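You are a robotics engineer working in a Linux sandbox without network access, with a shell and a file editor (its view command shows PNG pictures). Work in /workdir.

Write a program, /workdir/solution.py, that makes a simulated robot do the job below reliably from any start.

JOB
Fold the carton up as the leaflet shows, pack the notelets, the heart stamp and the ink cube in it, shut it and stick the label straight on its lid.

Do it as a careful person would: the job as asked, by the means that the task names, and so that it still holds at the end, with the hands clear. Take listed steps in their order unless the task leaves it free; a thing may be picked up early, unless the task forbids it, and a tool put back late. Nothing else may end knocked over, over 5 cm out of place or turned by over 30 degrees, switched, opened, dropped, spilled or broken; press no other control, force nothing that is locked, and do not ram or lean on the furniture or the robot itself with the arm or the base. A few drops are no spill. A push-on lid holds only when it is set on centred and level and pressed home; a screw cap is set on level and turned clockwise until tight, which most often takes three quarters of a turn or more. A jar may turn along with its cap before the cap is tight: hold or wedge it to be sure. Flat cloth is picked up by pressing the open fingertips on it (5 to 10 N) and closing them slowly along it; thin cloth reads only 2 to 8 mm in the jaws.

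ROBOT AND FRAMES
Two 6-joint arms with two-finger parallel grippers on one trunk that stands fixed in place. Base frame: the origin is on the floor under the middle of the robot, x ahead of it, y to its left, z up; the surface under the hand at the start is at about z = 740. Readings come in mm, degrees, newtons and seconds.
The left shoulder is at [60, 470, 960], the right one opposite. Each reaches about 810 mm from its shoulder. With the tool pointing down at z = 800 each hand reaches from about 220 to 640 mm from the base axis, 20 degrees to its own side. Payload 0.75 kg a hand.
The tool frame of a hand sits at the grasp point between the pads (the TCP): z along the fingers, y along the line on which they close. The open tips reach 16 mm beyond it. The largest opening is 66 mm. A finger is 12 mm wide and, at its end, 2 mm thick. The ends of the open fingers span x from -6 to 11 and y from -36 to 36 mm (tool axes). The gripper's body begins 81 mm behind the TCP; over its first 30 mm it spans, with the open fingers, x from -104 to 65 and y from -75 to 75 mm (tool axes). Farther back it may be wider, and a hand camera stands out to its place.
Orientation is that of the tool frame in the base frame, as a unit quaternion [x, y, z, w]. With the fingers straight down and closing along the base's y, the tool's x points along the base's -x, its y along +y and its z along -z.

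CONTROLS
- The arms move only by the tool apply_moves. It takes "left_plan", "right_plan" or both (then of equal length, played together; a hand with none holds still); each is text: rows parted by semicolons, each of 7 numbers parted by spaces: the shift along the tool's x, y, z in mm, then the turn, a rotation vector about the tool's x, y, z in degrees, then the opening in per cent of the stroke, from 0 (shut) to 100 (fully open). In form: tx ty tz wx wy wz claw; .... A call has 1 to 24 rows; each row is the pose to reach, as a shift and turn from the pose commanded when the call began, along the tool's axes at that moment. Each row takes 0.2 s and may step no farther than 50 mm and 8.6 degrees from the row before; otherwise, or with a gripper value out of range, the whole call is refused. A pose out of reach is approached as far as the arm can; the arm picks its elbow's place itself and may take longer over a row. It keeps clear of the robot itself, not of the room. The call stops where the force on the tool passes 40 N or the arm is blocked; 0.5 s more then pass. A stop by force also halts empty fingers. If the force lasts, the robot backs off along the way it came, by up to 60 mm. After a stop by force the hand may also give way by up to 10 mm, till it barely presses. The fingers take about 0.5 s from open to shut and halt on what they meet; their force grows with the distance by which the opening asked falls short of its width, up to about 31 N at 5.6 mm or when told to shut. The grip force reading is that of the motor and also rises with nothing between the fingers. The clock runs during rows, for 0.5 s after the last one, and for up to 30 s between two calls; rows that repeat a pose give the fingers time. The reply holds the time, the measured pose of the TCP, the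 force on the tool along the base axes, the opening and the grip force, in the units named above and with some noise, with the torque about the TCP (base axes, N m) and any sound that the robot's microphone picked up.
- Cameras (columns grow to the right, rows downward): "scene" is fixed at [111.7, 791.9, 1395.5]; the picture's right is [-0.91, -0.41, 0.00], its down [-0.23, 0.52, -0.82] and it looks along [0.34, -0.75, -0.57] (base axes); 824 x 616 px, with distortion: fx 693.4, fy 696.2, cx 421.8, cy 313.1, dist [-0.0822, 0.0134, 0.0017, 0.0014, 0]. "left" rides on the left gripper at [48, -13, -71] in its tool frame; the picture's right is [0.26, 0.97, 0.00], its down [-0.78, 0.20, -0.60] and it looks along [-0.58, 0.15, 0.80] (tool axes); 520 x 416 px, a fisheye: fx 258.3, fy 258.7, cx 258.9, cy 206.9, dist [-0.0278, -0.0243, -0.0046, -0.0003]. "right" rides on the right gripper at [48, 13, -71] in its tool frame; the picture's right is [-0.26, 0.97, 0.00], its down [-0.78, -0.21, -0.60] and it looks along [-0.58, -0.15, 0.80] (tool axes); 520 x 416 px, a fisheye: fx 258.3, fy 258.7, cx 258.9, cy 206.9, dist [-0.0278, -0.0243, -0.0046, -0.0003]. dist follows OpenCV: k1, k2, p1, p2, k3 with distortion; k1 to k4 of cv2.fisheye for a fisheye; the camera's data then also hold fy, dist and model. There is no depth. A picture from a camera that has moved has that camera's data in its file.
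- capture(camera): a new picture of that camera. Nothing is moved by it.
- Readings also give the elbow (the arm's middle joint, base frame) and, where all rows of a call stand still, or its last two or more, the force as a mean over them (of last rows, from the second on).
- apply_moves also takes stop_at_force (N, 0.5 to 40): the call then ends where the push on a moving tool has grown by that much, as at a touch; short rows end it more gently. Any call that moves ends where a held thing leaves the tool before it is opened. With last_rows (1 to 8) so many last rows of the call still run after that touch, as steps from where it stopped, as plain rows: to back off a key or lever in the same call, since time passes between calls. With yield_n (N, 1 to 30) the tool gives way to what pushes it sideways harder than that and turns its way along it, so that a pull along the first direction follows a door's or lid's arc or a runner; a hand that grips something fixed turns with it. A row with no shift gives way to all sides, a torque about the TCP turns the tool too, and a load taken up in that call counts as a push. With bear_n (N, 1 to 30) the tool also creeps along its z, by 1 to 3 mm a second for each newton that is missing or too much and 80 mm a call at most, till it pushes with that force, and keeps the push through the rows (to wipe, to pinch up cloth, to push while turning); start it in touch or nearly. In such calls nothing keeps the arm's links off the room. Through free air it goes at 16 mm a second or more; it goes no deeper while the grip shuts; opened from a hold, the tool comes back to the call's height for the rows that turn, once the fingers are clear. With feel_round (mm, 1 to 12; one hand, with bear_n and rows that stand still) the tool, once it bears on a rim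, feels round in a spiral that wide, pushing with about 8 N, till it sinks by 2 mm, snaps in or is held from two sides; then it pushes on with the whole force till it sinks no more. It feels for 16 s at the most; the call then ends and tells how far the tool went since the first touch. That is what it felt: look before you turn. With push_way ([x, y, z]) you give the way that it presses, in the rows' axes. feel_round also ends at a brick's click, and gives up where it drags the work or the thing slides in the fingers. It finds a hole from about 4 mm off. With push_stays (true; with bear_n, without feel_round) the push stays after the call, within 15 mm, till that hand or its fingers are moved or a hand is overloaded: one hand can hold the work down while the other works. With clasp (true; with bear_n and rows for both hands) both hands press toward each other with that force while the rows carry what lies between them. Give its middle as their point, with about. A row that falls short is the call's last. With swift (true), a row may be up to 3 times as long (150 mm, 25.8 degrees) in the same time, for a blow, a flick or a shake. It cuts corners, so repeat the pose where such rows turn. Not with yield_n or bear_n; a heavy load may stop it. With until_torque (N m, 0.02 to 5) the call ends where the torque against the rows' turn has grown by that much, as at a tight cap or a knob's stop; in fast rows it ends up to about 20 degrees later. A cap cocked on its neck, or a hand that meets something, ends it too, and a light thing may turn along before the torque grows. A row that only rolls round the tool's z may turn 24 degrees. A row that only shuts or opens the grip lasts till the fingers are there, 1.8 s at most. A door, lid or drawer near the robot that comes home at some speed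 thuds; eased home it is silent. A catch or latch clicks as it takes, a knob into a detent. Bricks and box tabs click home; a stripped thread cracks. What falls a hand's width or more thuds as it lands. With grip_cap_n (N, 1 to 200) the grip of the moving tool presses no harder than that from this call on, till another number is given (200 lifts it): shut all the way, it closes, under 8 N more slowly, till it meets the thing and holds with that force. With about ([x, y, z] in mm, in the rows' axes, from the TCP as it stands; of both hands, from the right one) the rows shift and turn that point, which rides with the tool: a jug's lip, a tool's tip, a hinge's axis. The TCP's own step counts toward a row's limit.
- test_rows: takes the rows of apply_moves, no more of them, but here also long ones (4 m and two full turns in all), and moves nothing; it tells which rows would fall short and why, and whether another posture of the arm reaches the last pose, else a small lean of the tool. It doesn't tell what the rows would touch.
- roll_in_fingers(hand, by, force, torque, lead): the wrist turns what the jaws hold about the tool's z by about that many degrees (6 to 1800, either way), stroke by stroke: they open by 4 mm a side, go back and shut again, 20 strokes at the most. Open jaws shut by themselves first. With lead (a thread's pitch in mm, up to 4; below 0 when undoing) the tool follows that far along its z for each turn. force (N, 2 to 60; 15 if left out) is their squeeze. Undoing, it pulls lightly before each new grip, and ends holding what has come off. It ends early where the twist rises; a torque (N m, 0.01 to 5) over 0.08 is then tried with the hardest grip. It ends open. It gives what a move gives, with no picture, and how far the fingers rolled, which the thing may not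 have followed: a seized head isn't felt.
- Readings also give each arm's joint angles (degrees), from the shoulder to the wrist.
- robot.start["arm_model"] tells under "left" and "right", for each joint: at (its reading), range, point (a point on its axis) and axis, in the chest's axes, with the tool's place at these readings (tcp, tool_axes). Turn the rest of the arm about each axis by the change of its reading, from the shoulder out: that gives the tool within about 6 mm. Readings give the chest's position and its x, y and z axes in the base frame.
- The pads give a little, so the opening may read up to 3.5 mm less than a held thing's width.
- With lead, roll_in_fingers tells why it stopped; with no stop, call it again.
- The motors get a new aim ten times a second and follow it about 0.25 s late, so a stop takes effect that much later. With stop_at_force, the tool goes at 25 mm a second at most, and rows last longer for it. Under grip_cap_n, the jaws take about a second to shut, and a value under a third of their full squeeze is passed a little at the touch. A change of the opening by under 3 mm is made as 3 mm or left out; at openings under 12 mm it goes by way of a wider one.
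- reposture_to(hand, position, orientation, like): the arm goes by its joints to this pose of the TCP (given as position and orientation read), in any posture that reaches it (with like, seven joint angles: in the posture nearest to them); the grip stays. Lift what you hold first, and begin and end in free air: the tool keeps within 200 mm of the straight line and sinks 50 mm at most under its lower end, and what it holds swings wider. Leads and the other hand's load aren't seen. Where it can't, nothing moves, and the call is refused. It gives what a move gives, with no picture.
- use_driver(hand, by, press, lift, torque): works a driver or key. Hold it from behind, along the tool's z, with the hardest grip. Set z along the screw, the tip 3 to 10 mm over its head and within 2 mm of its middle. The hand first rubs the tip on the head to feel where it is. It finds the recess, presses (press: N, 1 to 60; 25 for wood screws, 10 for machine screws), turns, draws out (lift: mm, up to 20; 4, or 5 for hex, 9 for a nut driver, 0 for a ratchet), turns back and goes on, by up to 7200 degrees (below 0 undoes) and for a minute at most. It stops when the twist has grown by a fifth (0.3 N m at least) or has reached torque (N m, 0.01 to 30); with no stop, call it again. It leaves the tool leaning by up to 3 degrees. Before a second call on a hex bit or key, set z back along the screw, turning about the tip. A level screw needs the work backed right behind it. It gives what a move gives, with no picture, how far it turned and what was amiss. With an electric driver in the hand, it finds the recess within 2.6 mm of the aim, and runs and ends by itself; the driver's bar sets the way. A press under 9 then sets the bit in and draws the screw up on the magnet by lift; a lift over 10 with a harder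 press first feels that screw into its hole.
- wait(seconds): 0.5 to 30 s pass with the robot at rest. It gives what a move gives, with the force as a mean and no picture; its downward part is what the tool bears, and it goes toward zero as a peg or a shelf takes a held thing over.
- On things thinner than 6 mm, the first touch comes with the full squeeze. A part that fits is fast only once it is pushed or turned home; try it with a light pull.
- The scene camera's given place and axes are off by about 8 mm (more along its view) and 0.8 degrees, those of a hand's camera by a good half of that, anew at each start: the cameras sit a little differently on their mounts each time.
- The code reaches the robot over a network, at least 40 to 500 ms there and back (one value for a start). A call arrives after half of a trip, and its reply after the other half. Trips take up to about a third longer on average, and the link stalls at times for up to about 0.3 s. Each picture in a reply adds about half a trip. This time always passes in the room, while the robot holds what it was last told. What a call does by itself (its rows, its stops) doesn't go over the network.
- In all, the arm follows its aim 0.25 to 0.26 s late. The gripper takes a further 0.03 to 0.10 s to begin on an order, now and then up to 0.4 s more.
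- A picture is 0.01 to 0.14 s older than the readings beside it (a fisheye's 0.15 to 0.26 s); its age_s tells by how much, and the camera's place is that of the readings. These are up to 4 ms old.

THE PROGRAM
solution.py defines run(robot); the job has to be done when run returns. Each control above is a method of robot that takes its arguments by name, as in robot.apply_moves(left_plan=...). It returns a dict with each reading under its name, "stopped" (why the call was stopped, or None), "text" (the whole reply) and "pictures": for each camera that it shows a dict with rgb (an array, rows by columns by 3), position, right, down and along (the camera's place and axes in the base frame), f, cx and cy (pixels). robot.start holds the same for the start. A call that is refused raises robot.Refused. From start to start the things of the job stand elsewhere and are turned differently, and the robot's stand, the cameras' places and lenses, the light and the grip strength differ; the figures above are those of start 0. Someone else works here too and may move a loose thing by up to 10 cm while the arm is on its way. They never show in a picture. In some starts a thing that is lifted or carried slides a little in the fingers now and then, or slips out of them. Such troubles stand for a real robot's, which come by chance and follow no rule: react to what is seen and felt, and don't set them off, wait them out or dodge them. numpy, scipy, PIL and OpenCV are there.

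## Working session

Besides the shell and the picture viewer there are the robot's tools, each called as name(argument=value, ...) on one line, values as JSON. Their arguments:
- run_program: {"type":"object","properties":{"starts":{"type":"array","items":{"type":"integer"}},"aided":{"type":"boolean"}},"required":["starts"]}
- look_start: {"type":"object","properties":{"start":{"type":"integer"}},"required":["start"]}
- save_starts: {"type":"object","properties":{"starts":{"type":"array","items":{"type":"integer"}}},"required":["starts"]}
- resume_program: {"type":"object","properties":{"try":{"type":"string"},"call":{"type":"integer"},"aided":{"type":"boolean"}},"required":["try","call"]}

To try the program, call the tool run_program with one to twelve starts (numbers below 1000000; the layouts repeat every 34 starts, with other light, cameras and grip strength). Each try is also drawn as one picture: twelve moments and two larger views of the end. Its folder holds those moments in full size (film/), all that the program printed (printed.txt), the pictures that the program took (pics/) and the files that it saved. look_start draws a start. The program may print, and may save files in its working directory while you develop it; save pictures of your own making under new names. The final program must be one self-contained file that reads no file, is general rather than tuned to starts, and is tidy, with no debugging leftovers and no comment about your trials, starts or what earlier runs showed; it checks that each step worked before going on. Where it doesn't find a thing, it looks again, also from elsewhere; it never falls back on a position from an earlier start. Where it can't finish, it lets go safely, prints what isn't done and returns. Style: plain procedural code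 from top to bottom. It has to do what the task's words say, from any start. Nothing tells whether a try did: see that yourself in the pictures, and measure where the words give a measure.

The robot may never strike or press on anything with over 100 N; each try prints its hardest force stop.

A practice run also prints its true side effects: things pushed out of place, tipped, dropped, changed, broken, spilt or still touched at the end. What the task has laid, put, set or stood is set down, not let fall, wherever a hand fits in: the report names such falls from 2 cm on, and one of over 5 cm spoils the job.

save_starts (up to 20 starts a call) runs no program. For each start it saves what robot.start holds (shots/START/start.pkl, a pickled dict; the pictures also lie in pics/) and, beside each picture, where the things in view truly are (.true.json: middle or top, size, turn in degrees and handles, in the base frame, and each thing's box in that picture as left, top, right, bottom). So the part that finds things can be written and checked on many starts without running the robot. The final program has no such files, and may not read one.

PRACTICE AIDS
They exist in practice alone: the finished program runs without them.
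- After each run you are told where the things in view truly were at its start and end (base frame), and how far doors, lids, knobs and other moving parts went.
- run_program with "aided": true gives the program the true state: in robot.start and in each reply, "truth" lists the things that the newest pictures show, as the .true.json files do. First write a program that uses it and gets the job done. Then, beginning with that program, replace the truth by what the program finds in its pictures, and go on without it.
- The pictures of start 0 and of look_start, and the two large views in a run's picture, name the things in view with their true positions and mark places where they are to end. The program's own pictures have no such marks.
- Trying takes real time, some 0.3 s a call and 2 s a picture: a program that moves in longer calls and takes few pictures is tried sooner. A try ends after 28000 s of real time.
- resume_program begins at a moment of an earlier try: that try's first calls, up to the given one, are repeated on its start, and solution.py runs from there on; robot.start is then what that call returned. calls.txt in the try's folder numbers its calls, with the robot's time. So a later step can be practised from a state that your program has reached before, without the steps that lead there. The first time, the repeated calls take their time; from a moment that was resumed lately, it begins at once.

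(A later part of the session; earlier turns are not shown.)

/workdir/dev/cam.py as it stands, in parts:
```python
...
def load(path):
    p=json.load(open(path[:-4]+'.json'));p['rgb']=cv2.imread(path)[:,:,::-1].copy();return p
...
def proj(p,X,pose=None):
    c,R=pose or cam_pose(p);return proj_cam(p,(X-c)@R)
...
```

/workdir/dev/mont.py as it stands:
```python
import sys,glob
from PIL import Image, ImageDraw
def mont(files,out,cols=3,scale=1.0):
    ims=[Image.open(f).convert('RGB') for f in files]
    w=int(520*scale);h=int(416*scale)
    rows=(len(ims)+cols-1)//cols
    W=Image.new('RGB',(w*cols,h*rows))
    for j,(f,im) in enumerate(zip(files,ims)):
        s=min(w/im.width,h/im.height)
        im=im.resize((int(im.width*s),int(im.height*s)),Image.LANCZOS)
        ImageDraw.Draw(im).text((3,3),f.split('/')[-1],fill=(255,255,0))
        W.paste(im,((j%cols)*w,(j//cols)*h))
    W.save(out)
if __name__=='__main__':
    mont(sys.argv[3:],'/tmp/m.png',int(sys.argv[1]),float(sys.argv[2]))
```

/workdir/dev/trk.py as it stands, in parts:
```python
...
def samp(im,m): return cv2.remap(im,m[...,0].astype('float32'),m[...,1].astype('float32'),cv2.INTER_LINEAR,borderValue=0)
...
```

```bash
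cd /workdir/dev; cat >> cam.py <<'EOF'
def rays(p,px):
    px=np.asarray(px,float);x=(px[...,0]-p['cx'])/p['f'];y=(px[...,1]-p['cy'])/p['fy'];k=p['dist']
    if p['model']=='fisheye':
        d=np.hypot(x,y)+1e-9;t=d.copy()
        for i in range(20):
            t2=t*t;t=d/(1+t2*(k[0]+t2*(k[1]+t2*(k[2]+t2*k[3]))))
        return np.stack([x/d*np.sin(t),y/d*np.sin(t),np.cos(t)],-1)
    a=cv2.undistortPoints(px.reshape(-1,1,2),np.array([[p['f'],0,p['cx']],[0,p['fy'],p['cy']],[0,0,1]]),np.array(k,float)).reshape(px.shape)
    a=np.concatenate([a,np.ones(a.shape[:-1]+(1,))],-1);return a/np.linalg.norm(a,axis=-1,keepdims=True)
EOF
cat > fing.py <<'EOF'
from trk import *
import pickle
D=pickle.load(open('/tmp/cal1.pkl','rb'))
cams={('004_start11','left'):[-4.03,4.76,2.36,-0.09,-0.24,-0.05],('004_start11','right'):[1.73,-3.25,3.76,-0.41,0.81,0.06],('004_start14','left'):[7.76,-3.56,-1.12,-0.02,0.57,-0.01],('004_start14','right'):[1.71,-3.15,-0.74,0,0.17,0.08]}
C0={('004_start11','left'):[47.55,-13.31,-69.78,-31.13,-24.03,72.42],('004_start11','right'):[49.01,12.83,-70.6,-25.65,-33.39,100.74],('004_start14','left'):[48.49,-13.45,-69.73,-31.17,-24.01,72.42],('004_start14','right'):[48.57,13.32,-70.41,-25.71,-33.37,100.77]}
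out=[]
for k in cams:
    LL=[l for l in D[k[0]] if l['h']==k[1]];p=dict(LL[0]['pic']);x=np.array(cams[k]);C=np.array(C0[k])
    l=LL[0];R=Rot.from_quat(l['r'][k[1]+'_orientation']).as_matrix();print(k,R.T@(p['position']-np.array(l['r'][k[1]+'_position'])),C[:3]+x[:3])
    pose=(C[:3]+x[:3],Rot.from_rotvec(x[3:],degrees=True).as_matrix()@Rot.from_rotvec(C[3:],degrees=True).as_matrix())
    m=np.mean([l['pic']['rgb'] for l in LL],0);m=(255*(m/255)**.5).astype('uint8')
    row=[]
    for sg in(-1,1):
        xx,zz=np.meshgrid(np.arange(-40,45,1/4),np.arange(-90,30,1/4))
        a=proj(p,np.stack([xx,xx*0+33*sg,zz],-1),pose);im=samp(m,a)
        for u in range(-40,45,10): cv2.line(im,((u+40)*4,0),((u+40)*4,999),(255,0,0) if u==0 else (100,100,255),1)
        for v in range(-90,30,10): cv2.line(im,(0,(v+90)*4),(999,(v+90)*4),(255,0,0) if v==0 else (100,100,255),1)
        row.append(im)
    out.append(np.hstack(row))
cv2.imwrite('/tmp/m.png',np.vstack([np.hstack(out[:2]),np.hstack(out[2:])])[:,:,::-1])
EOF
python3 fing.py
```

```text
('004_start11', 'left') [ 46.79 -13.44 -69.8 ] [ 43.52  -8.55 -67.42]
('004_start11', 'right') [ 48.56  13.76 -70.19] [ 50.74   9.58 -66.84]
('004_start14', 'left') [ 47.57 -13.17 -69.39] [ 56.25 -17.01 -70.85]
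('004_start14', 'right') [ 47.37  13.19 -69.78] [ 50.28  10.17 -71.15]
```

View /tmp/m.png

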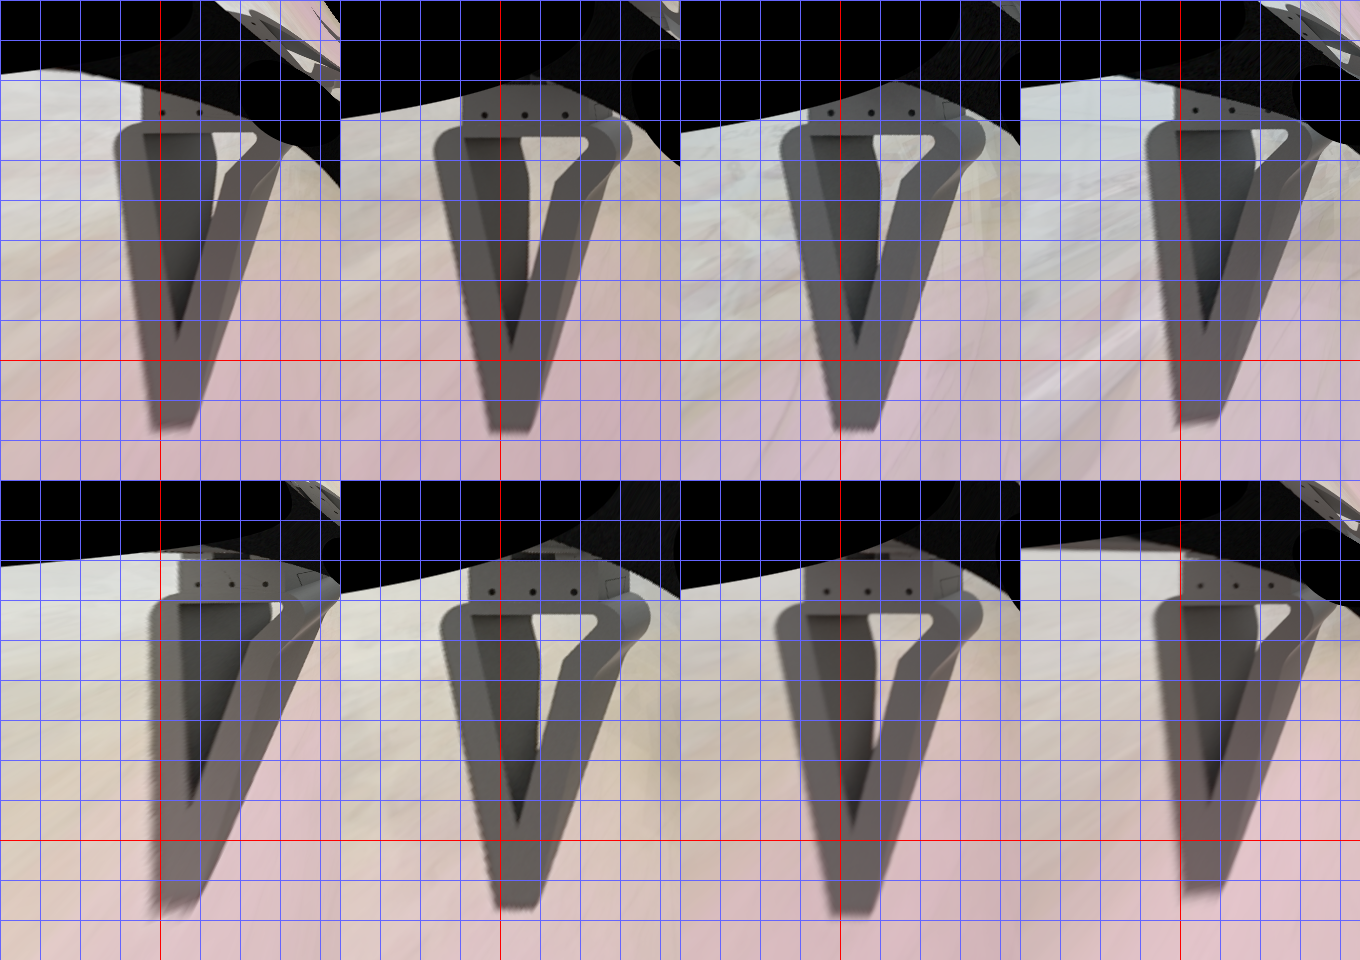

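```bash
cd /workdir/dev; cat > lib.py <<'EOF'
import numpy as np
import cv2
from scipy.optimize import least_squares
from scipy.spatial.transform import Rotation as Rot

HANDS = ('left', 'right')
SIDE = {'left': -1, 'right': 1}          # the sign of u on each hand's side of the carton
OTHER = {'left': 'right', 'right': 'left'}
JOINTS = [0, 1, 3, 4, 5, 6]
TABLE = 740.0
CARD = 1.5
DOWN = np.diag([-1.0, 1.0, -1.0])
TIP = np.array([2.7, 0.0, 16.5])         # middle of the shut fingertips, tool axes
STICK = np.array([0.10, 0.68, 0.50, 0.15, 0.22, 0.22])   # degrees that a joint trails its command
SAG = np.array([0.0, 0.32, 0.0, 0.0, 0.05, 0.0])
S = {}


class Failed(Exception):
    pass


# ---------------------------------------------------------------- geometry

def unit(v):
    v = np.asarray(v, float)
    return v / np.linalg.norm(v)


def rot(axis, deg):
    if isinstance(axis, str):
        axis = np.eye(3)['xyz'.index(axis)]
    return cv2.Rodrigues(unit(axis) * np.radians(deg))[0]


def from_vec(deg):
    return cv2.Rodrigues(np.radians(np.asarray(deg, float)))[0]


def to_vec(R):
    return Rot.from_matrix(R).as_rotvec(degrees=True)


def axes(z, y):
    """Tool axes with the fingers along z that close as nearly along y as they can."""
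    z = unit(z)
    x = unit(np.cross(y, z))
    return np.column_stack([x, np.cross(z, x), z])


# ---------------------------------------------------------------- the arms

def forward(h, q, jacobian=False):
    m = S['model'][h]
    R, t, points, ways = np.eye(3), np.zeros(3), [], []
    for point, axis, turn in zip(m['point'], m['axis'], np.radians(q - m['at'])):
        points.append(R @ point + t)
        ways.append(R @ axis)
        r = cv2.Rodrigues(axis * turn)[0]
        t = t + R @ (point - r @ point)
        R = R @ r
    p = R @ m['tcp'] + t
    if jacobian:
        return p, R @ m['axes'], np.vstack([np.cross(ways, p - np.array(points)).T, 100 * np.array(ways).T])
    return p, R @ m['axes']


def inverse(h, p, R, q):
    """Joint angles near q for a pose, and by how much they miss it."""
    q = np.array(q, float)
    for _ in range(40):
        p0, R0, J = forward(h, q, True)
        miss = np.r_[p - p0, 100 * np.radians(to_vec(R @ R0.T))]
        if np.linalg.norm(miss) < 0.01:
            break
        step = np.linalg.solve(J.T @ J + np.eye(6), J.T @ miss)
        q += np.degrees(step) * min(1, 0.4 / abs(step).max())
    return q, np.linalg.norm(miss)


def margin(h, q):
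    limits = S['model'][h]['range']
    return min((q - limits[:, 0]).min(), (limits[:, 1] - q).min())


def read_pose(h):
    r = S['reply']
    return np.array(r[h + '_position'], float), Rot.from_quat(r[h + '_orientation']).as_matrix()


def read_joints(h):
    return inverse(h, *read_pose(h), np.array(S['reply'][h + '_joint angles'])[JOINTS])[0]


def now(h):
    """Where the tool truly is."""
    return forward(h, read_joints(h) + S['offset'][h])


def begin(robot):
    S.update(robot=robot, reply=robot.start, model={}, offset={}, mount={}, command={}, joints={}, lead={}, trim={}, grip={})
    chest = np.array(robot.start['chest position'])
    for h in HANDS:
        m = robot.start['arm_model'][h]
        S['model'][h] = dict(at=np.array(m['at'])[JOINTS], range=np.array(m['range'])[JOINTS],
                             point=np.array(m['point'])[JOINTS] + chest, axis=[unit(m['axis'][j]) for j in JOINTS],
                             tcp=m['tcp'] + chest, axes=Rot.from_matrix(np.transpose(m['tool_axes'])).as_matrix())
        p, R = read_pose(h)
        c, Rc = given_pose(robot.start['pictures'][h])
        S['mount'][h] = (R.T @ (c - p), R.T @ Rc)
        S['offset'][h] = np.zeros(6)
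        S['command'][h] = (p, R)
        S['joints'][h] = read_joints(h)
        S['lead'][h] = np.zeros(6)
        S['trim'][h] = np.zeros(6)
        S['grip'][h] = 100.0


def aim(h):
    """The true pose that the hand was last sent to."""
    return forward(h, S['joints'][h] + S['offset'][h])


def send(rows, **options):
    """Play rows of commanded poses (p, R, grip), for one hand or both."""
    plans = {}
    for h, poses in rows.items():
        p0, R0 = S['command'][h]
        plans[h + '_plan'] = '; '.join(' '.join('%.3f' % v for v in np.r_[R0.T @ (p - p0), to_vec(R0.T @ R), g]) for p, R, g in poses)
    S['reply'] = reply = S['robot'].apply_moves(**plans, **options)
    for h, poses in rows.items():
        S['command'][h] = poses[-1][:2]
        S['grip'][h] = poses[-1][2]
        if reply['stopped'] or any(key.startswith(h + ' hand out of reach') for key in reply):
            print('HALT', h, reply['stopped'], [(k, v) for k, v in reply.items() if 'reach' in k])
            S['command'][h] = read_pose(h)
            S['joints'][h] = read_joints(h)
            S['lead'][h] = np.zeros(6)
    return reply


def follow(paths, rest=1, **options):
    """Take the hands through true poses (p, R, grip), one to a row, leading each joint by its friction."""
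    rows = {}
    count = max(map(len, paths.values())) + rest
    for h, path in paths.items():
        q, lead, rows[h] = S['joints'][h], S['lead'][h], []
        for p, R, g in path:
            new, miss = inverse(h, p, R, q + S['offset'][h])
            new -= S['offset'][h]
            if miss > 1 or margin(h, new) < 1.2:
                raise Failed('the %s hand does not reach %s %s' % (h, np.round(p), np.round(new)))
            lead = np.clip(lead + 4 * (new - q), -STICK, STICK)
            q = new
            rows[h].append(forward(h, q + lead - SAG + S['trim'][h]) + (g, q, lead))
        rows[h] += rows[h][-1:] * (count - len(path))
    for i in range(0, count, 24):
        part = {h: rows[h][i:i + 24] for h in rows}
        for h in part:
            S['joints'][h], S['lead'][h] = part[h][-1][3:]
        if send({h: [row[:3] for row in part[h]] for h in part}, **options)['stopped']:
            return False
    return True


def between(a, b, step=25.0, turn=6.0, point=TIP):
    """Poses from a (left out) to b, with the given point of the tool on a straight line."""
    start, end = a[0] + a[1] @ point, b[0] + b[1] @ point
    w = to_vec(a[1].T @ b[1])
    n = int(max(1, np.ceil(np.linalg.norm(end - start) / step), np.ceil(np.linalg.norm(w) / turn)))
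    path = []
    for t in np.arange(1, n + 1) / n:
        R = a[1] @ from_vec(w * t)
        path.append((start + t * (end - start) - R @ point, R, b[2]))
    return path


def route(h, poses, step=25.0, turn=6.0):
    """Rows through the poses (p, R) or (p, R, grip), from where the hand was last sent."""
    path, last = [], aim(h) + (S['grip'][h],)
    for pose in poses:
        pose = (np.asarray(pose[0], float), pose[1], pose[2] if len(pose) > 2 else last[2])
        path += between(last, pose, step, turn)
        last = pose
    return path


def go(h, *poses, step=25.0, turn=6.0, **options):
    return follow({h: route(h, poses, step, turn)}, **options)


def settle(h, within=0.8, tries=4):
    """In free air, nudge the joints until the fingertips are where they were sent."""
    for _ in range(tries):
        (p, R), (p0, R0) = aim(h), now(h)
        if np.linalg.norm(p + R @ TIP - p0 - R0 @ TIP) < within:
            break
        miss = S['joints'][h] - read_joints(h)
        lead = S['lead'][h].copy()
        for j in np.flatnonzero(abs(miss) > 0.04):
            if lead[j] * np.sign(miss[j]) < 0.9 * STICK[j]:
                lead[j] = np.sign(miss[j]) * STICK[j]
                S['trim'][h][j] *= 0.5
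            else:
                S['trim'][h][j] += 0.8 * miss[j]
        S['lead'][h] = lead
        send({h: [forward(h, S['joints'][h] + lead - SAG + S['trim'][h]) + (S['grip'][h],)] * 2})


# ---------------------------------------------------------------- cameras

def given_pose(pic):
    return np.array(pic['position'], float), Rot.from_matrix(np.transpose([pic['right'], pic['down'], pic['along']])).as_matrix()


def project(pic, pose, points):
    X = (points - pose[0]) @ pose[1]
    k = pic['dist']
    if pic['model'] == 'fisheye':
        r = np.hypot(X[..., 0], X[..., 1]) + 1e-9
        t = np.minimum(np.arctan2(r, X[..., 2]), 1.35)
        s = t * (1 + t ** 2 * (k[0] + t ** 2 * (k[1] + t ** 2 * (k[2] + t ** 2 * k[3])))) / r
        x, y = X[..., 0] * s, X[..., 1] * s
    else:
        a, b = X[..., 0] / X[..., 2], X[..., 1] / X[..., 2]
        r2 = np.minimum(a * a + b * b, 2)
        s = 1 + r2 * (k[0] + r2 * (k[1] + r2 * k[4]))
        x = a * s + 2 * k[2] * a * b + k[3] * (r2 + 2 * a * a)
        y = b * s + k[2] * (r2 + 2 * b * b) + 2 * k[3] * a * b
    return np.stack([pic['f'] * x + pic['cx'], pic['fy'] * y + pic['cy']], -1)


def sample(image, pixels):
    pixels = pixels.astype('float32')
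    return cv2.remap(image, pixels[..., 0], pixels[..., 1], cv2.INTER_LINEAR, borderValue=0)


def camera_pose(h, q, offset=None, mount=None):
    p, R = forward(h, q + (S['offset'][h] if offset is None else offset))
    c, Rc = mount or S['mount'][h]
    return p + R @ c, R @ Rc


def look(h):
    """A picture from a hand at rest, with how pink and how light each pixel is."""
    pic = dict(S['robot'].capture(camera=h)['pictures'][h], hand=h)
    c, Rc = given_pose(pic)
    c0, R0 = S['given mount'][h]
    R = Rc @ R0.T
    pic['q'] = inverse(h, c - R @ c0, R, S['joints'][h])[0]
    pic['pose'] = camera_pose(h, pic['q'])
    return shade(pic)


def shade(pic):
    f = pic['rgb'].astype('float32')
    pic['pink'] = cv2.GaussianBlur((f[..., 2] + 0.35 * f[..., 0] - 1.35 * f[..., 1]) / (f.sum(2) + 30), (0, 0), 0.7)
    pic['light'] = cv2.GaussianBlur(f.mean(2), (0, 0), 0.7)
    return pic


# ---------------------------------------------------------------- the flat blank

HALF_OUTLINE = [(0, -86), (6, -88), (10.5, -92), (12, -95.5), (73.4, -95.5), (74, -93.5), (92, -93.5), (114.5, -79), (114.5, -53),
                (111, -49), (110, -46.5), (125.7, -46.5), (126, -44), (131, -43.3), (179, -41), (179, 41), (131, 43.3), (126, 44),
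                (125.7, 46.5), (110, 46.5), (111, 49), (114.5, 53), (114.5, 79), (92, 93.5), (74, 93.5), (70, 96), (69, 98), (76, 99),
                (90, 107), (100, 118), (107, 130), (109.5, 140), (109.5, 164), (67.5, 180), (67.5, 185), (63, 185.5), (63, 208),
                (60, 219), (53, 226), (43, 229), (0, 229)]
OUTLINE = np.array(HALF_OUTLINE + [(-u, v) for u, v in HALF_OUTLINE[-2:0:-1]], float)


def rim_points(corners, step=4.0):
    points, ways = [], []
    for a, b in zip(corners, np.roll(corners, -1, 0)):
        length = np.linalg.norm(b - a)
        if length >= 7:
            n = int(length // step)
            points += [a + t * (b - a) for t in (np.arange(n) + 0.5) / n]
            ways += [(b - a) / length] * n
    return np.array(points), np.array(ways)


def frame(place):
    """Origin and axes of the carton (u to the right, v to the lid, z up) from x, y and yaw."""
    return np.array([place[0], place[1], TABLE]), rot('z', place[2])


def find_edges(pic, pose, points, outward, reach):
    """Where the pink ends near each point: found or not, the pixel, and the edge's normal in the picture."""
    a = project(pic, pose, points)
    along = project(pic, pose, points + np.cross([0, 0, 1], outward)) - a
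    n = np.stack([along[:, 1], -along[:, 0]], 1) / (np.linalg.norm(along, axis=1)[:, None] + 1e-9)
    n *= np.sign(((project(pic, pose, points + outward) - a) * n).sum(1))[:, None]
    s = np.arange(-reach - 3, reach + 3.1, 0.5)
    pixels = a[:, None] + s[None, :, None] * n[:, None]
    fall = cv2.filter2D(sample(pic['pink'], pixels), -1, np.r_[np.ones(5), 0, -np.ones(5)][None] / 5)
    fall[cv2.erode(sample(pic['light'], pixels), np.ones((1, 17))) < 75] = 0
    i, j = np.arange(len(a)), fall[:, 6:-6].argmax(1) + 6
    found = (fall[i, j] > 0.035) & (j > 6) & (j < len(s) - 7)
    fine = np.clip((fall[i, j - 1] - fall[i, j + 1]) / (2 * (fall[i, j - 1] - 2 * fall[i, j] + fall[i, j + 1]) - 1e-9), -1, 1)
    return found, a + (s[j] + 0.5 * fine)[:, None] * n, n


def track_blank(pic, place):
    """Fit the camera's pose to the flat blank's rim; keep the edges found with the picture."""
    origin, M = frame(place)
    flat, ways = rim_points(OUTLINE)
    local = np.c_[flat, np.full(len(flat), 1.2)]
    points, outward = local @ M.T + origin, np.c_[ways[:, 1], -ways[:, 0], 0 * ways[:, 0]] @ M.T
    c, R = pic['pose']
    for reach in (30, 25, 14, 8, 4, 3):
        found, pixels, normals = find_edges(pic, (c, R), points, outward, reach)
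        if found.sum() < 60:
            return False

        def misses(x):
            seen = project(pic, (c + x[:3], from_vec(x[3:] / 2) @ R), points[found])
            return np.r_[((seen - pixels[found]) * normals[found]).sum(1), x * reach * 0.01]
        fit = least_squares(misses, np.zeros(6), loss='cauchy', f_scale=max(0.5, reach / 5))
        c, R = c + fit.x[:3], from_vec(fit.x[3:] / 2) @ R
    pic['rim'] = (local[found], pixels[found], normals[found])
    pic['tracked'] = (c, R)
    return np.median(abs(fit.fun[:-6])) < 0.6


def calibrate(pics, place, sure=0.0):
    """Fit the joints' offsets, the cameras' mounts and the blank's place to all pictures of its rim."""
    def unpack(x, k):
        c, R = S['given mount'][HANDS[k]]
        x = x[3 + 12 * k:15 + 12 * k]
        return x[:6], (c + x[6:9], from_vec(x[9:]) @ R)

    def misses(x):
        origin, M = frame(place + x[:3])
        out = [x[:3] * sure, x[3:] * np.tile([0.5] * 6 + [0.25] * 3 + [2.0] * 3, 2)]
        for pic in pics:
            local, pixels, normals = pic['rim']
            pose = camera_pose(pic['hand'], pic['q'], *unpack(x, HANDS.index(pic['hand'])))
            out.append(0.5 * ((project(pic, pose, local @ M.T + origin) - pixels) * normals).sum(1))
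        return np.concatenate(out)
    fit = least_squares(misses, np.zeros(27), loss='soft_l1')
    for k, h in enumerate(HANDS):
        S['offset'][h], S['mount'][h] = unpack(fit.x, k)
    print('calibration', fit.x.round(2), np.median(abs(fit.fun[27:])) * 2)
    return place + fit.x[:3]
EOF
sed -i "s/        S\['mount'\]\[h\] = (R.T @ (c - p), R.T @ Rc)/        S['mount'][h] = S['given mount'][h] = (R.T @ (c - p), R.T @ Rc)/; s/    chest = np.array(robot.start\['chest position'\])/    S['given mount'] = {}\n    chest = np.array(robot.start['chest position'])/" lib.py
cat > dbg.py <<'EOF'

# ---------------------------------------------------------------- development aids
import pickle, os, copy
np.set_printoptions(precision=1, suppress=True, linewidth=220)
KNOWN = {}
SHORT = {'front wall':'F','back wall':'B','lid':'lid','tuck flap':'tuck'}
for _n,_s in (('left','L'),('right','R')):
    for _k,_v in {'front ear':'fe','back ear':'be','outer wall':'out','wall top':'top','inner wall':'in','lid wing':'wing'}.items(): SHORT[f'{_n} {_k}']=_s+_v
def true_place(truth):
    T={t['name']:t for t in truth}
    K={'carton':(0,0),'carton front wall':(0,-46),'carton back wall':(0,46),'carton left outer wall':(-75.7,0),'carton right outer wall':(75.7,0)}
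    if all(abs(t['now'])<1 for t in truth if 'now' in t):
        K.update({'carton lid':(0,96),'carton tuck flap':(0,185.5)})
        for s,n in((1,'right'),(-1,'left')):
            for k,(u,v) in {'back ear':(73.4,71.4),'front ear':(73.4,-71.4),'inner wall':(130.6,0),'wall top':(125.7,0),'lid wing':(67.5,140)}.items(): K[f'carton {n} {k}']=(s*u,v)
    N=[n for n in T if n in K]
    if 'carton' not in T: return None
    if len(N)<3: return np.r_[T['carton']['centre'][:2],T['carton']['yaw']]
    A=np.array([K[n] for n in N],float);B=np.array([T[n].get('pivot',T[n]['centre'])[:2] for n in N])
    a=(A-A.mean(0))@[1,1j];b=(B-B.mean(0))@[1,1j];yaw=np.angle((b*a.conj()).sum())
    yaw=np.radians(T['carton']['yaw']+np.clip((np.degrees(yaw)-T['carton']['yaw']+180)%360-180,-.5,.5))
    c=B.mean(0)@[1,1j]-np.exp(1j*yaw)*(A.mean(0)@[1,1j])
    return np.array([c.real,c.imag,np.degrees(yaw)])
class Spy:
    def __init__(s,robot): s.r=robot;s.start=robot.start;s.Refused=robot.Refused;s.n=0;s.truth=robot.start.get('truth');s.log=[]
    def __getattr__(s,name):
        f=getattr(s.r,name)
        def g(**kw):
            r=f(**kw);s.n+=1;s.truth=r.get('truth')
            s.log.append((s.n,name,kw,{k:v for k,v in r.items() if k not in('pictures','text')}))
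            for k in r:
                if 'sound' in k or 'heard' in k or 'micro' in k: print('   SOUND',s.n,k,r[k])
            return r
        return g
def tell(tag=''):
    t=S['robot'].truth or []
    s=' '.join('%s=%.0f'%(SHORT[x['name'][7:]],x['now']) for x in sorted(t,key=lambda x:x['name']) if 'now' in x and x['name'][7:] in SHORT and abs(x['now'])>=.5)
    c=[x for x in t if x['name']=='carton']
    c='%s %.0f t%s'%(np.array(c[0]['centre']).astype(int),c[0]['yaw'],c[0]['tilt']) if c else ''
    o,M=frame(S['place']) if 'place' in S else (np.zeros(3),np.eye(3));hs=''
    for h in HANDS:
        p,R=now(h);pa,Ra=aim(h);tip=M.T@(p+R@TIP-o)
        if tip[2]<170: hs+=' %s%s e%s w%.0f'%(h[0].upper(),tip,M.T@(p+R@TIP-pa-Ra@TIP),S['reply'][h+'_width'])
    print('[%d] %s | %s | %s |%s'%(S['robot'].n,tag,s,c,hs))
def snap(cam='scene'):
    return S['robot'].capture(camera=cam)['pictures'][cam]
def mark(name):
    st={k:v for k,v in S.items() if k not in('robot','reply')};st['n']=S['robot'].n
    st['reply']={k:v for k,v in S['reply'].items() if k!='pictures'}
    pickle.dump(st,open(f'mark_{name}.pkl','wb'));print('MARK',name,'call',S['robot'].n)
def restore(robot,run,name):
    st=pickle.load(open(f'/workdir/runs/{run}/mark_{name}.pkl','rb'))
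    S.update(st);S['robot']=Spy(robot);S['robot'].n=st['n']
def at(u,v,z,R,g=None,point=TIP):
    """tool pose with its point at (u,v,z) of the carton frame; R in carton axes"""
    o,M=frame(S['place']);R=M@R
    return (o+M@np.array([u,v,z],float)-R@point,R)+(() if g is None else (g,))
EOF
cat > e3.py <<'EOF'
def run(robot):
    begin(Spy(robot))
    S['place']=place=true_place(robot.start['truth'])
    pics=[]
    for h in HANDS:
        s=SIDE[h]
        go(OTHER[h],([300,s*330,1000],DOWN))
        for u,v,z,az,tilt,yaw in [(0,-10,130,0,0,0),(40,10,70,30,25,50),(30,0,70,-20,25,-60),(0,20,60,80,35,20),(20,0,90,0,45,0),(30,-20,60,30,10,90)]:
            lean=np.array([-s*np.cos(np.radians(az)),np.sin(np.radians(az)),0])
            R=rot(np.cross([0,0,-1],lean),tilt)@rot('z',90+s*yaw)@DOWN
            try: go(h,at(s*u,v,z,R))
            except Failed as e: print(e);continue
            tell('view');settle(h);tell('settled')
            pic=look(h)
            if track_blank(pic,place): pics.append(pic)
            else: print('lost')
        go(h,([300,-s*330,1000],DOWN))
    calibrate(pics,place,5)
    pickle.dump(pics,open('pics.pkl','wb'))
    mark('cal')
EOF
cat lib.py dbg.py e3.py > ../solution.py
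```

```text
(no output)
```

run_program(starts=[11], aided=true)

```text
start 11: the program ran to its end; ended at 91 s after 60 calls; force stops 0; side effects: none; picture: runs/005_start11/film.png
truly, at the start (base frame, mm): carton middle [362.0, 33.0, 741.0], turned -90.0 degrees; notelets middle [407.0, -319.0, 755.0], turned -87.0 degrees; carton inside top [366.0, 33.0, 742.0], turned -90.0 degrees; heart stamp middle [497.0, -330.0, 757.0], turned -98.0 degrees; ink cube middle [577.0, -316.0, 755.0], turned -85.0 degrees; label middle [378.0, 384.0, 815.0], turned -123.0 degrees; carton left outer wall middle [362.0, 134.0, 741.0], turned to -0.0 degrees (shut 90.0, open 0.0); carton left front ear middle [292.0, 126.0, 741.0], turned to -0.0 degrees (shut 90.0, open 0.0); carton left wall top middle [362.0, 162.0, 741.0], turned to -0.0 degrees (shut 90.0, open 0.0); carton front wall middle [291.0, 33.0, 741.0], turned to 0.0 degrees (shut 90.0, open 0.0); carton left inner wall middle [362.0, 188.0, 741.0], turned to -0.0 degrees (shut 90.0, open 0.0); carton left back ear middle [431.0, 126.0, 741.0], turned to 0.0 degrees (shut 90.0, open 0.0); carton back wall middle [433.0, 33.0, 741.0], turned to -0.0 degrees (shut 90.0, open 0.0); carton right front ear middle [292.0, -60.0, 741.0], turned to -0.0 degrees (shut 90.0, open 0.0); carton left lid wing middle [504.0, 119.0, 741.0], turned to 0.0 degrees (shut 90.0, open 0.0); carton right outer wall middle [362.0, -68.0, 741.0], turned to -0.0 degrees (shut 90.0, open 0.0)
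truly, at the end (base frame, mm): carton middle [362.0, 33.0, 741.0], turned -90.0 degrees; notelets middle [407.0, -319.0, 755.0], turned -87.0 degrees; carton inside top [366.0, 33.0, 742.0], turned -90.0 degrees; heart stamp middle [497.0, -330.0, 757.0], turned -98.0 degrees; ink cube middle [577.0, -316.0, 755.0], turned -85.0 degrees; label middle [378.0, 384.0, 815.0], turned -123.0 degrees; label feeder middle [418.0, 358.0, 777.0], turned -123.0 degrees; carton left inner wall middle [362.0, 188.0, 741.0], turned to -0.0 degrees (shut 90.0, open 0.0); carton left wall top middle [362.0, 162.0, 741.0], turned to -0.0 degrees (shut 90.0, open 0.0); gift box parts board middle [492.0, -320.0, 743.0], turned -91.0 degrees; carton left front ear middle [292.0, 126.0, 741.0], turned to -0.0 degrees (shut 90.0, open 0.0); carton left outer wall middle [362.0, 134.0, 741.0], turned to -0.0 degrees (shut 90.0, open 0.0); carton right inner wall middle [362.0, -122.0, 741.0], turned to -0.0 degrees (shut 90.0, open 0.0); carton right wall top middle [362.0, -95.0, 741.0], turned to -0.0 degrees (shut 90.0, open 0.0); carton left back ear middle [431.0, 126.0, 741.0], turned to 0.0 degrees (shut 90.0, open 0.0); carton right outer wall middle [362.0, -68.0, 741.0], turned to -0.0 degrees (shut 90.0, open 0.0)
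truly, parts that move: carton left outer wall turns from 90 (shut) to 0 (open) degrees: -0 at the start, -0 to -0 on the way, -0 at the end; carton left front ear turns from 90 (shut) to 0 (open) degrees: -0 at the start, -0 to -0 on the way, -0 at the end; carton left wall top turns from 90 (shut) to 0 (open) degrees: -0 at the start, -0 to -0 on the way, -0 at the end; carton front wall turns from 90 (shut) to 0 (open) degrees: 0 at the start, 0 to 0 on the way, 0 at the end; carton left inner wall turns from 90 (shut) to 0 (open) degrees: -0 at the start, -0 to -0 on the way, -0 at the end; carton left back ear turns from 90 (shut) to 0 (open) degrees: 0 at the start, 0 to 0 on the way, 0 at the end; carton back wall turns from 90 (shut) to 0 (open) degrees: -0 at the start, -0 to -0 on the way, -0 at the end; carton right front ear turns from 90 (shut) to 0 (open) degrees: -0 at the start, -0 to -0 on the way, -0 at the end
[2] view |  | [362  33 741] -90 t0 | L[ -0.2  -9.  133.4] e[-0.2  1.   3.4] w66
[6] settled |  | [362  33 741] -90 t0 | L[  1.3 -11.9 128.3] e[ 1.3 -1.9 -1.7] w66
[8] view |  | [362  33 741] -90 t0 | L[-40.2   8.7  70. ] e[-0.2 -1.3  0. ] w66
[12] settled |  | [362  33 741] -90 t0 | L[-39.9  10.1  70.4] e[0.1 0.1 0.4] w66
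[14] view |  | [362  33 741] -90 t0 | L[-29.5  -0.3  69.8] e[ 0.5 -0.3 -0.2] w66
[14] settled |  | [362  33 741] -90 t0 | L[-29.5  -0.3  69.8] e[ 0.5 -0.3 -0.2] w66
[16] view |  | [362  33 741] -90 t0 | L[-0.9 21.2 58.9] e[-0.9  1.2 -1.1] w66
[18] settled |  | [362  33 741] -90 t0 | L[ 0.1 20.3 60.2] e[0.1 0.3 0.2] w66
[20] view |  | [362  33 741] -90 t0 | L[-20.   -1.3  90.6] e[ 0.  -1.3  0.6] w66
[22] settled |  | [362  33 741] -90 t0 | L[-19.7  -0.5  90.1] e[ 0.3 -0.5  0.1] w66
[24] view |  | [362  33 741] -90 t0 | L[-30.8 -19.2  60.6] e[-0.8  0.8  0.6] w66
[28] settled |  | [362  33 741] -90 t0 | L[-29.7 -20.4  60.1] e[ 0.3 -0.4  0.1] w66
[32] view |  | [362  33 741] -90 t0 | R[ -1.3  -9.5 127. ] e[-1.3  0.5 -3. ] w66
[36] settled |  | [362  33 741] -90 t0 | R[ -4.4  -6.3 135.1] e[-4.4  3.7  5.1] w66
[38] view |  | [362  33 741] -90 t0 | R[36.6 14.  80.8] e[-3.3  4.  10.8] w66
[42] settled |  | [362  33 741] -90 t0 | R[40.9 10.  69. ] e[ 0.9 -0.  -1. ] w66
[44] view |  | [362  33 741] -90 t0 | R[30.2 -0.6 68.7] e[ 0.2 -0.6 -1.3] w66
[45] settled |  | [362  33 741] -90 t0 | R[30.  -0.2 70. ] e[-0.  -0.2 -0. ] w66
[47] view |  | [362  33 741] -90 t0 | R[ 1.3 20.6 57.1] e[ 1.3  0.6 -2.9] w66
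[51] settled |  | [362  33 741] -90 t0 | R[ 0.9 20.7 60.4] e[0.9 0.7 0.4] w66
[53] view |  | [362  33 741] -90 t0 | R[19.3  1.5 94.9] e[-0.7  1.5  4.9] w66
[55] settled |  | [362  33 741] -90 t0 | R[19.9  0.5 90. ] e[-0.1  0.5  0. ] w66
[57] view |  | [362  33 741] -90 t0 | R[ 30.1 -20.5  61. ] e[ 0.1 -0.5  1. ] w66
[58] settled |  | [362  33 741] -90 t0 | R[ 30.3 -19.8  60.5] e[0.3 0.2 0.5] w66
calibration [-0.2 -1.7 -0.7  0.6  0.1  0.1 -0.8 -1.1 -0.3 -3.8  4.9  0.3 -0.  -0.2 -0.  -1.1  0.  -0.2  1.3  1.6  0.3  2.1 -3.7  3.4 -0.5  0.8  0.1] 0.3390594798275067
MARK cal call 60
```

```bash
cd /workdir/dev; cat > e4.py <<'EOF'
def lean(du,dv,y=(-1,0,0)):
    """fingers pointing down, the hand leaning by du degrees toward +u and dv toward +v"""
    return axes([-np.tan(np.radians(du)),-np.tan(np.radians(dv)),-1],y)
def run(robot):
    restore(robot,'005_start11','cal')
    S['place']=S['place']+[-0.2,-1.7,-0.7]
    for h in HANDS: S['trim'][h]*=0
    RL=lean(-30,0,(0,1,0))
    go('left',at(0,-70,60,RL,0),at(0,-70,12,RL));tell('hover')
    for z in (4,0,-3,-6):
        go('left',at(0,-70,z,RL),step=3);tell('z%d %s'%(z,S['reply']['left_ft_force']))
    OUT=np.array([2.7,-33,16.5])
    R=lean(15,0)
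    go('right',at(125,-66,60,R,100,OUT),at(125,-66,10,R,100,OUT));tell('hover');snap('right')
    for z in (3,0,-2,-4):
        go('right',at(125,-66,z,R,100,OUT),step=3);tell('z%d %s'%(z,S['reply']['right_ft_force']))
    go('right',at(125,-66,-1,R,100,OUT),at(110,-66,-1,R,100,OUT),step=3);tell('push %s'%S['reply']['right_ft_force']);snap('right');snap()
    for a in (8,16,30,45):
        r=37;go('right',at(73.4+r*np.cos(np.radians(a)),-66,r*np.sin(np.radians(a)),R,100,OUT),step=2);tell('lift %d'%a)
    snap('right');snap()
    go('right',at(125,-66,25,R,100,OUT),step=5);tell('back');snap('right')
    robot=S['robot'];robot.wait(seconds=3);tell('wait')
    mark('a')
EOF
cat lib.py dbg.py e4.py > ../solution.py
```

```text
(no output)
```

resume_program(try="005_start11", call=60, aided=true)

```text
start 11: the program ran to its end; ended at 124 s after 23 calls; force stops 0; side effects: stationery box front is still touched; picture: runs/006_start11/film.png
truly, at the start (base frame, mm): carton middle [362.0, 33.0, 741.0], turned -90.0 degrees; notelets middle [407.0, -319.0, 755.0], turned -87.0 degrees; carton inside top [366.0, 33.0, 742.0], turned -90.0 degrees; heart stamp middle [497.0, -330.0, 757.0], turned -98.0 degrees; ink cube middle [577.0, -316.0, 755.0], turned -85.0 degrees; label middle [378.0, 384.0, 815.0], turned -123.0 degrees; carton left outer wall middle [362.0, 134.0, 741.0], turned to -0.0 degrees (shut 90.0, open 0.0); carton left front ear middle [292.0, 126.0, 741.0], turned to -0.0 degrees (shut 90.0, open 0.0); carton left wall top middle [362.0, 162.0, 741.0], turned to -0.0 degrees (shut 90.0, open 0.0); carton front wall middle [291.0, 33.0, 741.0], turned to 0.0 degrees (shut 90.0, open 0.0); carton left inner wall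 middle [362.0, 188.0, 741.0], turned to -0.0 degrees (shut 90.0, open 0.0); carton left back ear middle [431.0, 126.0, 741.0], turned to 0.0 degrees (shut 90.0, open 0.0); carton back wall middle [433.0, 33.0, 741.0], turned to -0.0 degrees (shut 90.0, open 0.0); carton right front ear middle [292.0, -60.0, 741.0], turned to -0.0 degrees (shut 90.0, open 0.0); carton left lid wing middle [504.0, 119.0, 741.0], turned to 0.0 degrees (shut 90.0, open 0.0); carton right outer wall middle [362.0, -68.0, 741.0], turned to -0.0 degrees (shut 90.0, open 0.0)
truly, at the end (base frame, mm): carton middle [363.0, 28.0, 741.0], turned -90.0 degrees; notelets middle [407.0, -319.0, 755.0], turned -87.0 degrees; carton inside top [367.0, 28.0, 742.0], turned -90.0 degrees; heart stamp middle [497.0, -330.0, 757.0], turned -98.0 degrees; ink cube middle [577.0, -316.0, 755.0], turned -85.0 degrees; label middle [378.0, 384.0, 815.0], turned -123.0 degrees; carton front wall middle [293.0, 28.0, 741.0], turned to 0.0 degrees (shut 90.0, open 0.0); carton right front ear middle [295.0, -65.0, 741.0], turned to 0.0 degrees (shut 90.0, open 0.0); carton right outer wall middle [364.0, -73.0, 741.0], turned to 0.0 degrees (shut 90.0, open 0.0); carton right wall top middle [364.0, -100.0, 741.0], turned to -0.0 degrees (shut 90.0, open 0.0); carton left front ear middle [293.0, 121.0, 741.0], turned to 0.0 degrees (shut 90.0, open 0.0); carton right inner wall middle [364.0, -127.0, 741.0], turned to -0.0 degrees (shut 90.0, open 0.0); carton left outer wall middle [362.0, 129.0, 741.0], turned to 0.0 degrees (shut 90.0, open 0.0); carton back wall middle [434.0, 29.0, 741.0], turned to -0.0 degrees (shut 90.0, open 0.0); carton left wall top middle [362.0, 157.0, 741.0], turned to -0.0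 degrees (shut 90.0, open 0.0); carton right back ear middle [433.0, -64.0, 741.0], turned to 0.0 degrees (shut 90.0, open 0.0)
truly, parts that move: carton left outer wall turns from 90 (shut) to 0 (open) degrees: -0 at the start, -0 to -0 on the way, 0 at the end; carton left front ear turns from 90 (shut) to 0 (open) degrees: -0 at the start, -0 to -0 on the way, 0 at the end; carton left wall top turns from 90 (shut) to 0 (open) degrees: -0 at the start, -0 to -0 on the way, -0 at the end; carton front wall turns from 90 (shut) to 0 (open) degrees: 0 at the start, 0 to 0 on the way, 0 at the end; carton left inner wall turns from 90 (shut) to 0 (open) degrees: -0 at the start, -0 to -0 on the way, -0 at the end; carton left back ear turns from 90 (shut) to 0 (open) degrees: 0 at the start, 0 to 0 on the way, 0 at the end; carton back wall turns from 90 (shut) to 0 (open) degrees: -0 at the start, -0 to -0 on the way, -0 at the end; carton right front ear turns from 90 (shut) to 0 (open) degrees: -0 at the start, -0 to 9.2 on the way, 0 at the end
[61] hover |  | [362  33 741] -90 t0 | L[ -2.4 -72.1  11.8] e[-2.4 -2.1 -0.2] w0
[62] z4 [-3.4, 6.0, 3.9] |  | [362  33 741] -90 t0 | L[  1.  -70.6   6.2] e[ 1.  -0.6  2.2] w0
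[63] z0 [-3.2, 5.1, 4.9] |  | [362  33 741] -90 t0 | L[  3.  -69.6   3.5] e[3.  0.4 3.5] w0
[64] z-3 [-3.5, 7.2, 8.4] |  | [362  32 741] -90 t0 | L[  4.2 -68.7   3.6] e[4.2 1.3 6.6] w0
[65] z-6 [-5.2, 8.1, 12.5] |  | [363  31 741] -90 t0 | L[  5.3 -67.9   3.3] e[5.3 2.1 9.3] w0
[66] hover |  | [363  30 741] -90 t0 | L[  5.9 -67.6   3.2] e[5.9 2.4 9.2] w0 R[ 94.3 -65.5  18.5] e[ 1.2  0.5 -0. ] w66
[68] z3 [0.1, 1.0, 3.9] |  | [363  30 741] -90 t0 | L[  6.1 -67.5   3.2] e[6.1 2.5 9.2] w0 R[ 94.6 -65.6  11.3] e[ 1.4  0.4 -0.2] w66
[69] z0 [-1.0, -3.1, 6.8] |  | [364  30 741] -90 t0 | L[  6.2 -67.4   3.2] e[6.2 2.6 9.2] w0 R[ 95.5 -66.2   7.4] e[ 2.4 -0.2 -1.1] w66
[70] z-2 [-1.3, -2.7, 10.9] |  | [364  30 741] -90 t0 | L[  6.2 -67.3   3.2] e[6.2 2.7 9.2] w0 R[ 95.5 -66.1   7.3] e[ 2.4 -0.1  0.8] w66
[71] z-4 [-2.6, -6.6, 14.0] |  | [364  30 741] -90 t0 | L[  6.3 -67.2   3.2] e[6.3 2.8 9.2] w0 R[ 95.5 -66.    7.3] e[ 2.4 -0.   2.8] w66
[72] push [-6.2, -13.4, 5.8] |  | [364  29 741] -90 t0 | L[  6.3 -67.4   3.3] e[6.3 2.6 9.3] w0 R[ 86.4 -60.7   7.4] e[ 8.3  5.3 -0.2] w66
[75] lift 8 | Rfe=1 | [364  30 741] -90 t0 | L[  6.3 -67.4   3.2] e[6.3 2.6 9.2] w0 R[ 86.3 -60.4   8.3] e[ 8.1  5.6 -5.4] w66
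[76] lift 16 | Rfe=9 | [364  30 741] -90 t0 | L[  6.3 -67.3   3.2] e[6.3 2.7 9.2] w0 R[ 85.9 -59.8  14.1] e[ 8.8  6.2 -4.7] w66
[77] lift 30 |  | [364  29 741] -90 t0 | L[  6.5 -67.3   3.3] e[6.6 2.7 9.3] w0 R[ 76.8 -65.6  23.2] e[ 3.2  0.4 -3.9] w66
[78] lift 45 |  | [364  29 741] -90 t0 | L[  7.1 -65.1   4.4] e[ 7.1  4.9 10.4] w0 R[ 79.  -64.9  25.8] e[11.3  1.1 -8.9] w66
[81] back |  | [363  28 741] -90 t0 | L[  9.4 -68.1   3.4] e[9.4 1.9 9.4] w0 R[ 93.5 -66.6  32.2] e[ 0.4 -0.6 -1.3] w66
[83] wait |  | [363  28 741] -90 t0 | L[  9.4 -68.1   3.4] e[9.4 1.9 9.4] w0 R[ 93.5 -66.6  32.2] e[ 0.4 -0.6 -1.3] w66
MARK a call 83
```

```bash
cd /workdir; ls runs/006_start11/pics; python3 dev/mont.py 3 1.25 $(ls runs/006_start11/pics/*.png | tail -6)
```

```text
084_right.json
084_right.png
091_right.json
091_right.png
092_scene.json
092_scene.png
098_right.json
098_right.png
099_scene.json
099_scene.png
101_right.json
101_right.png
```

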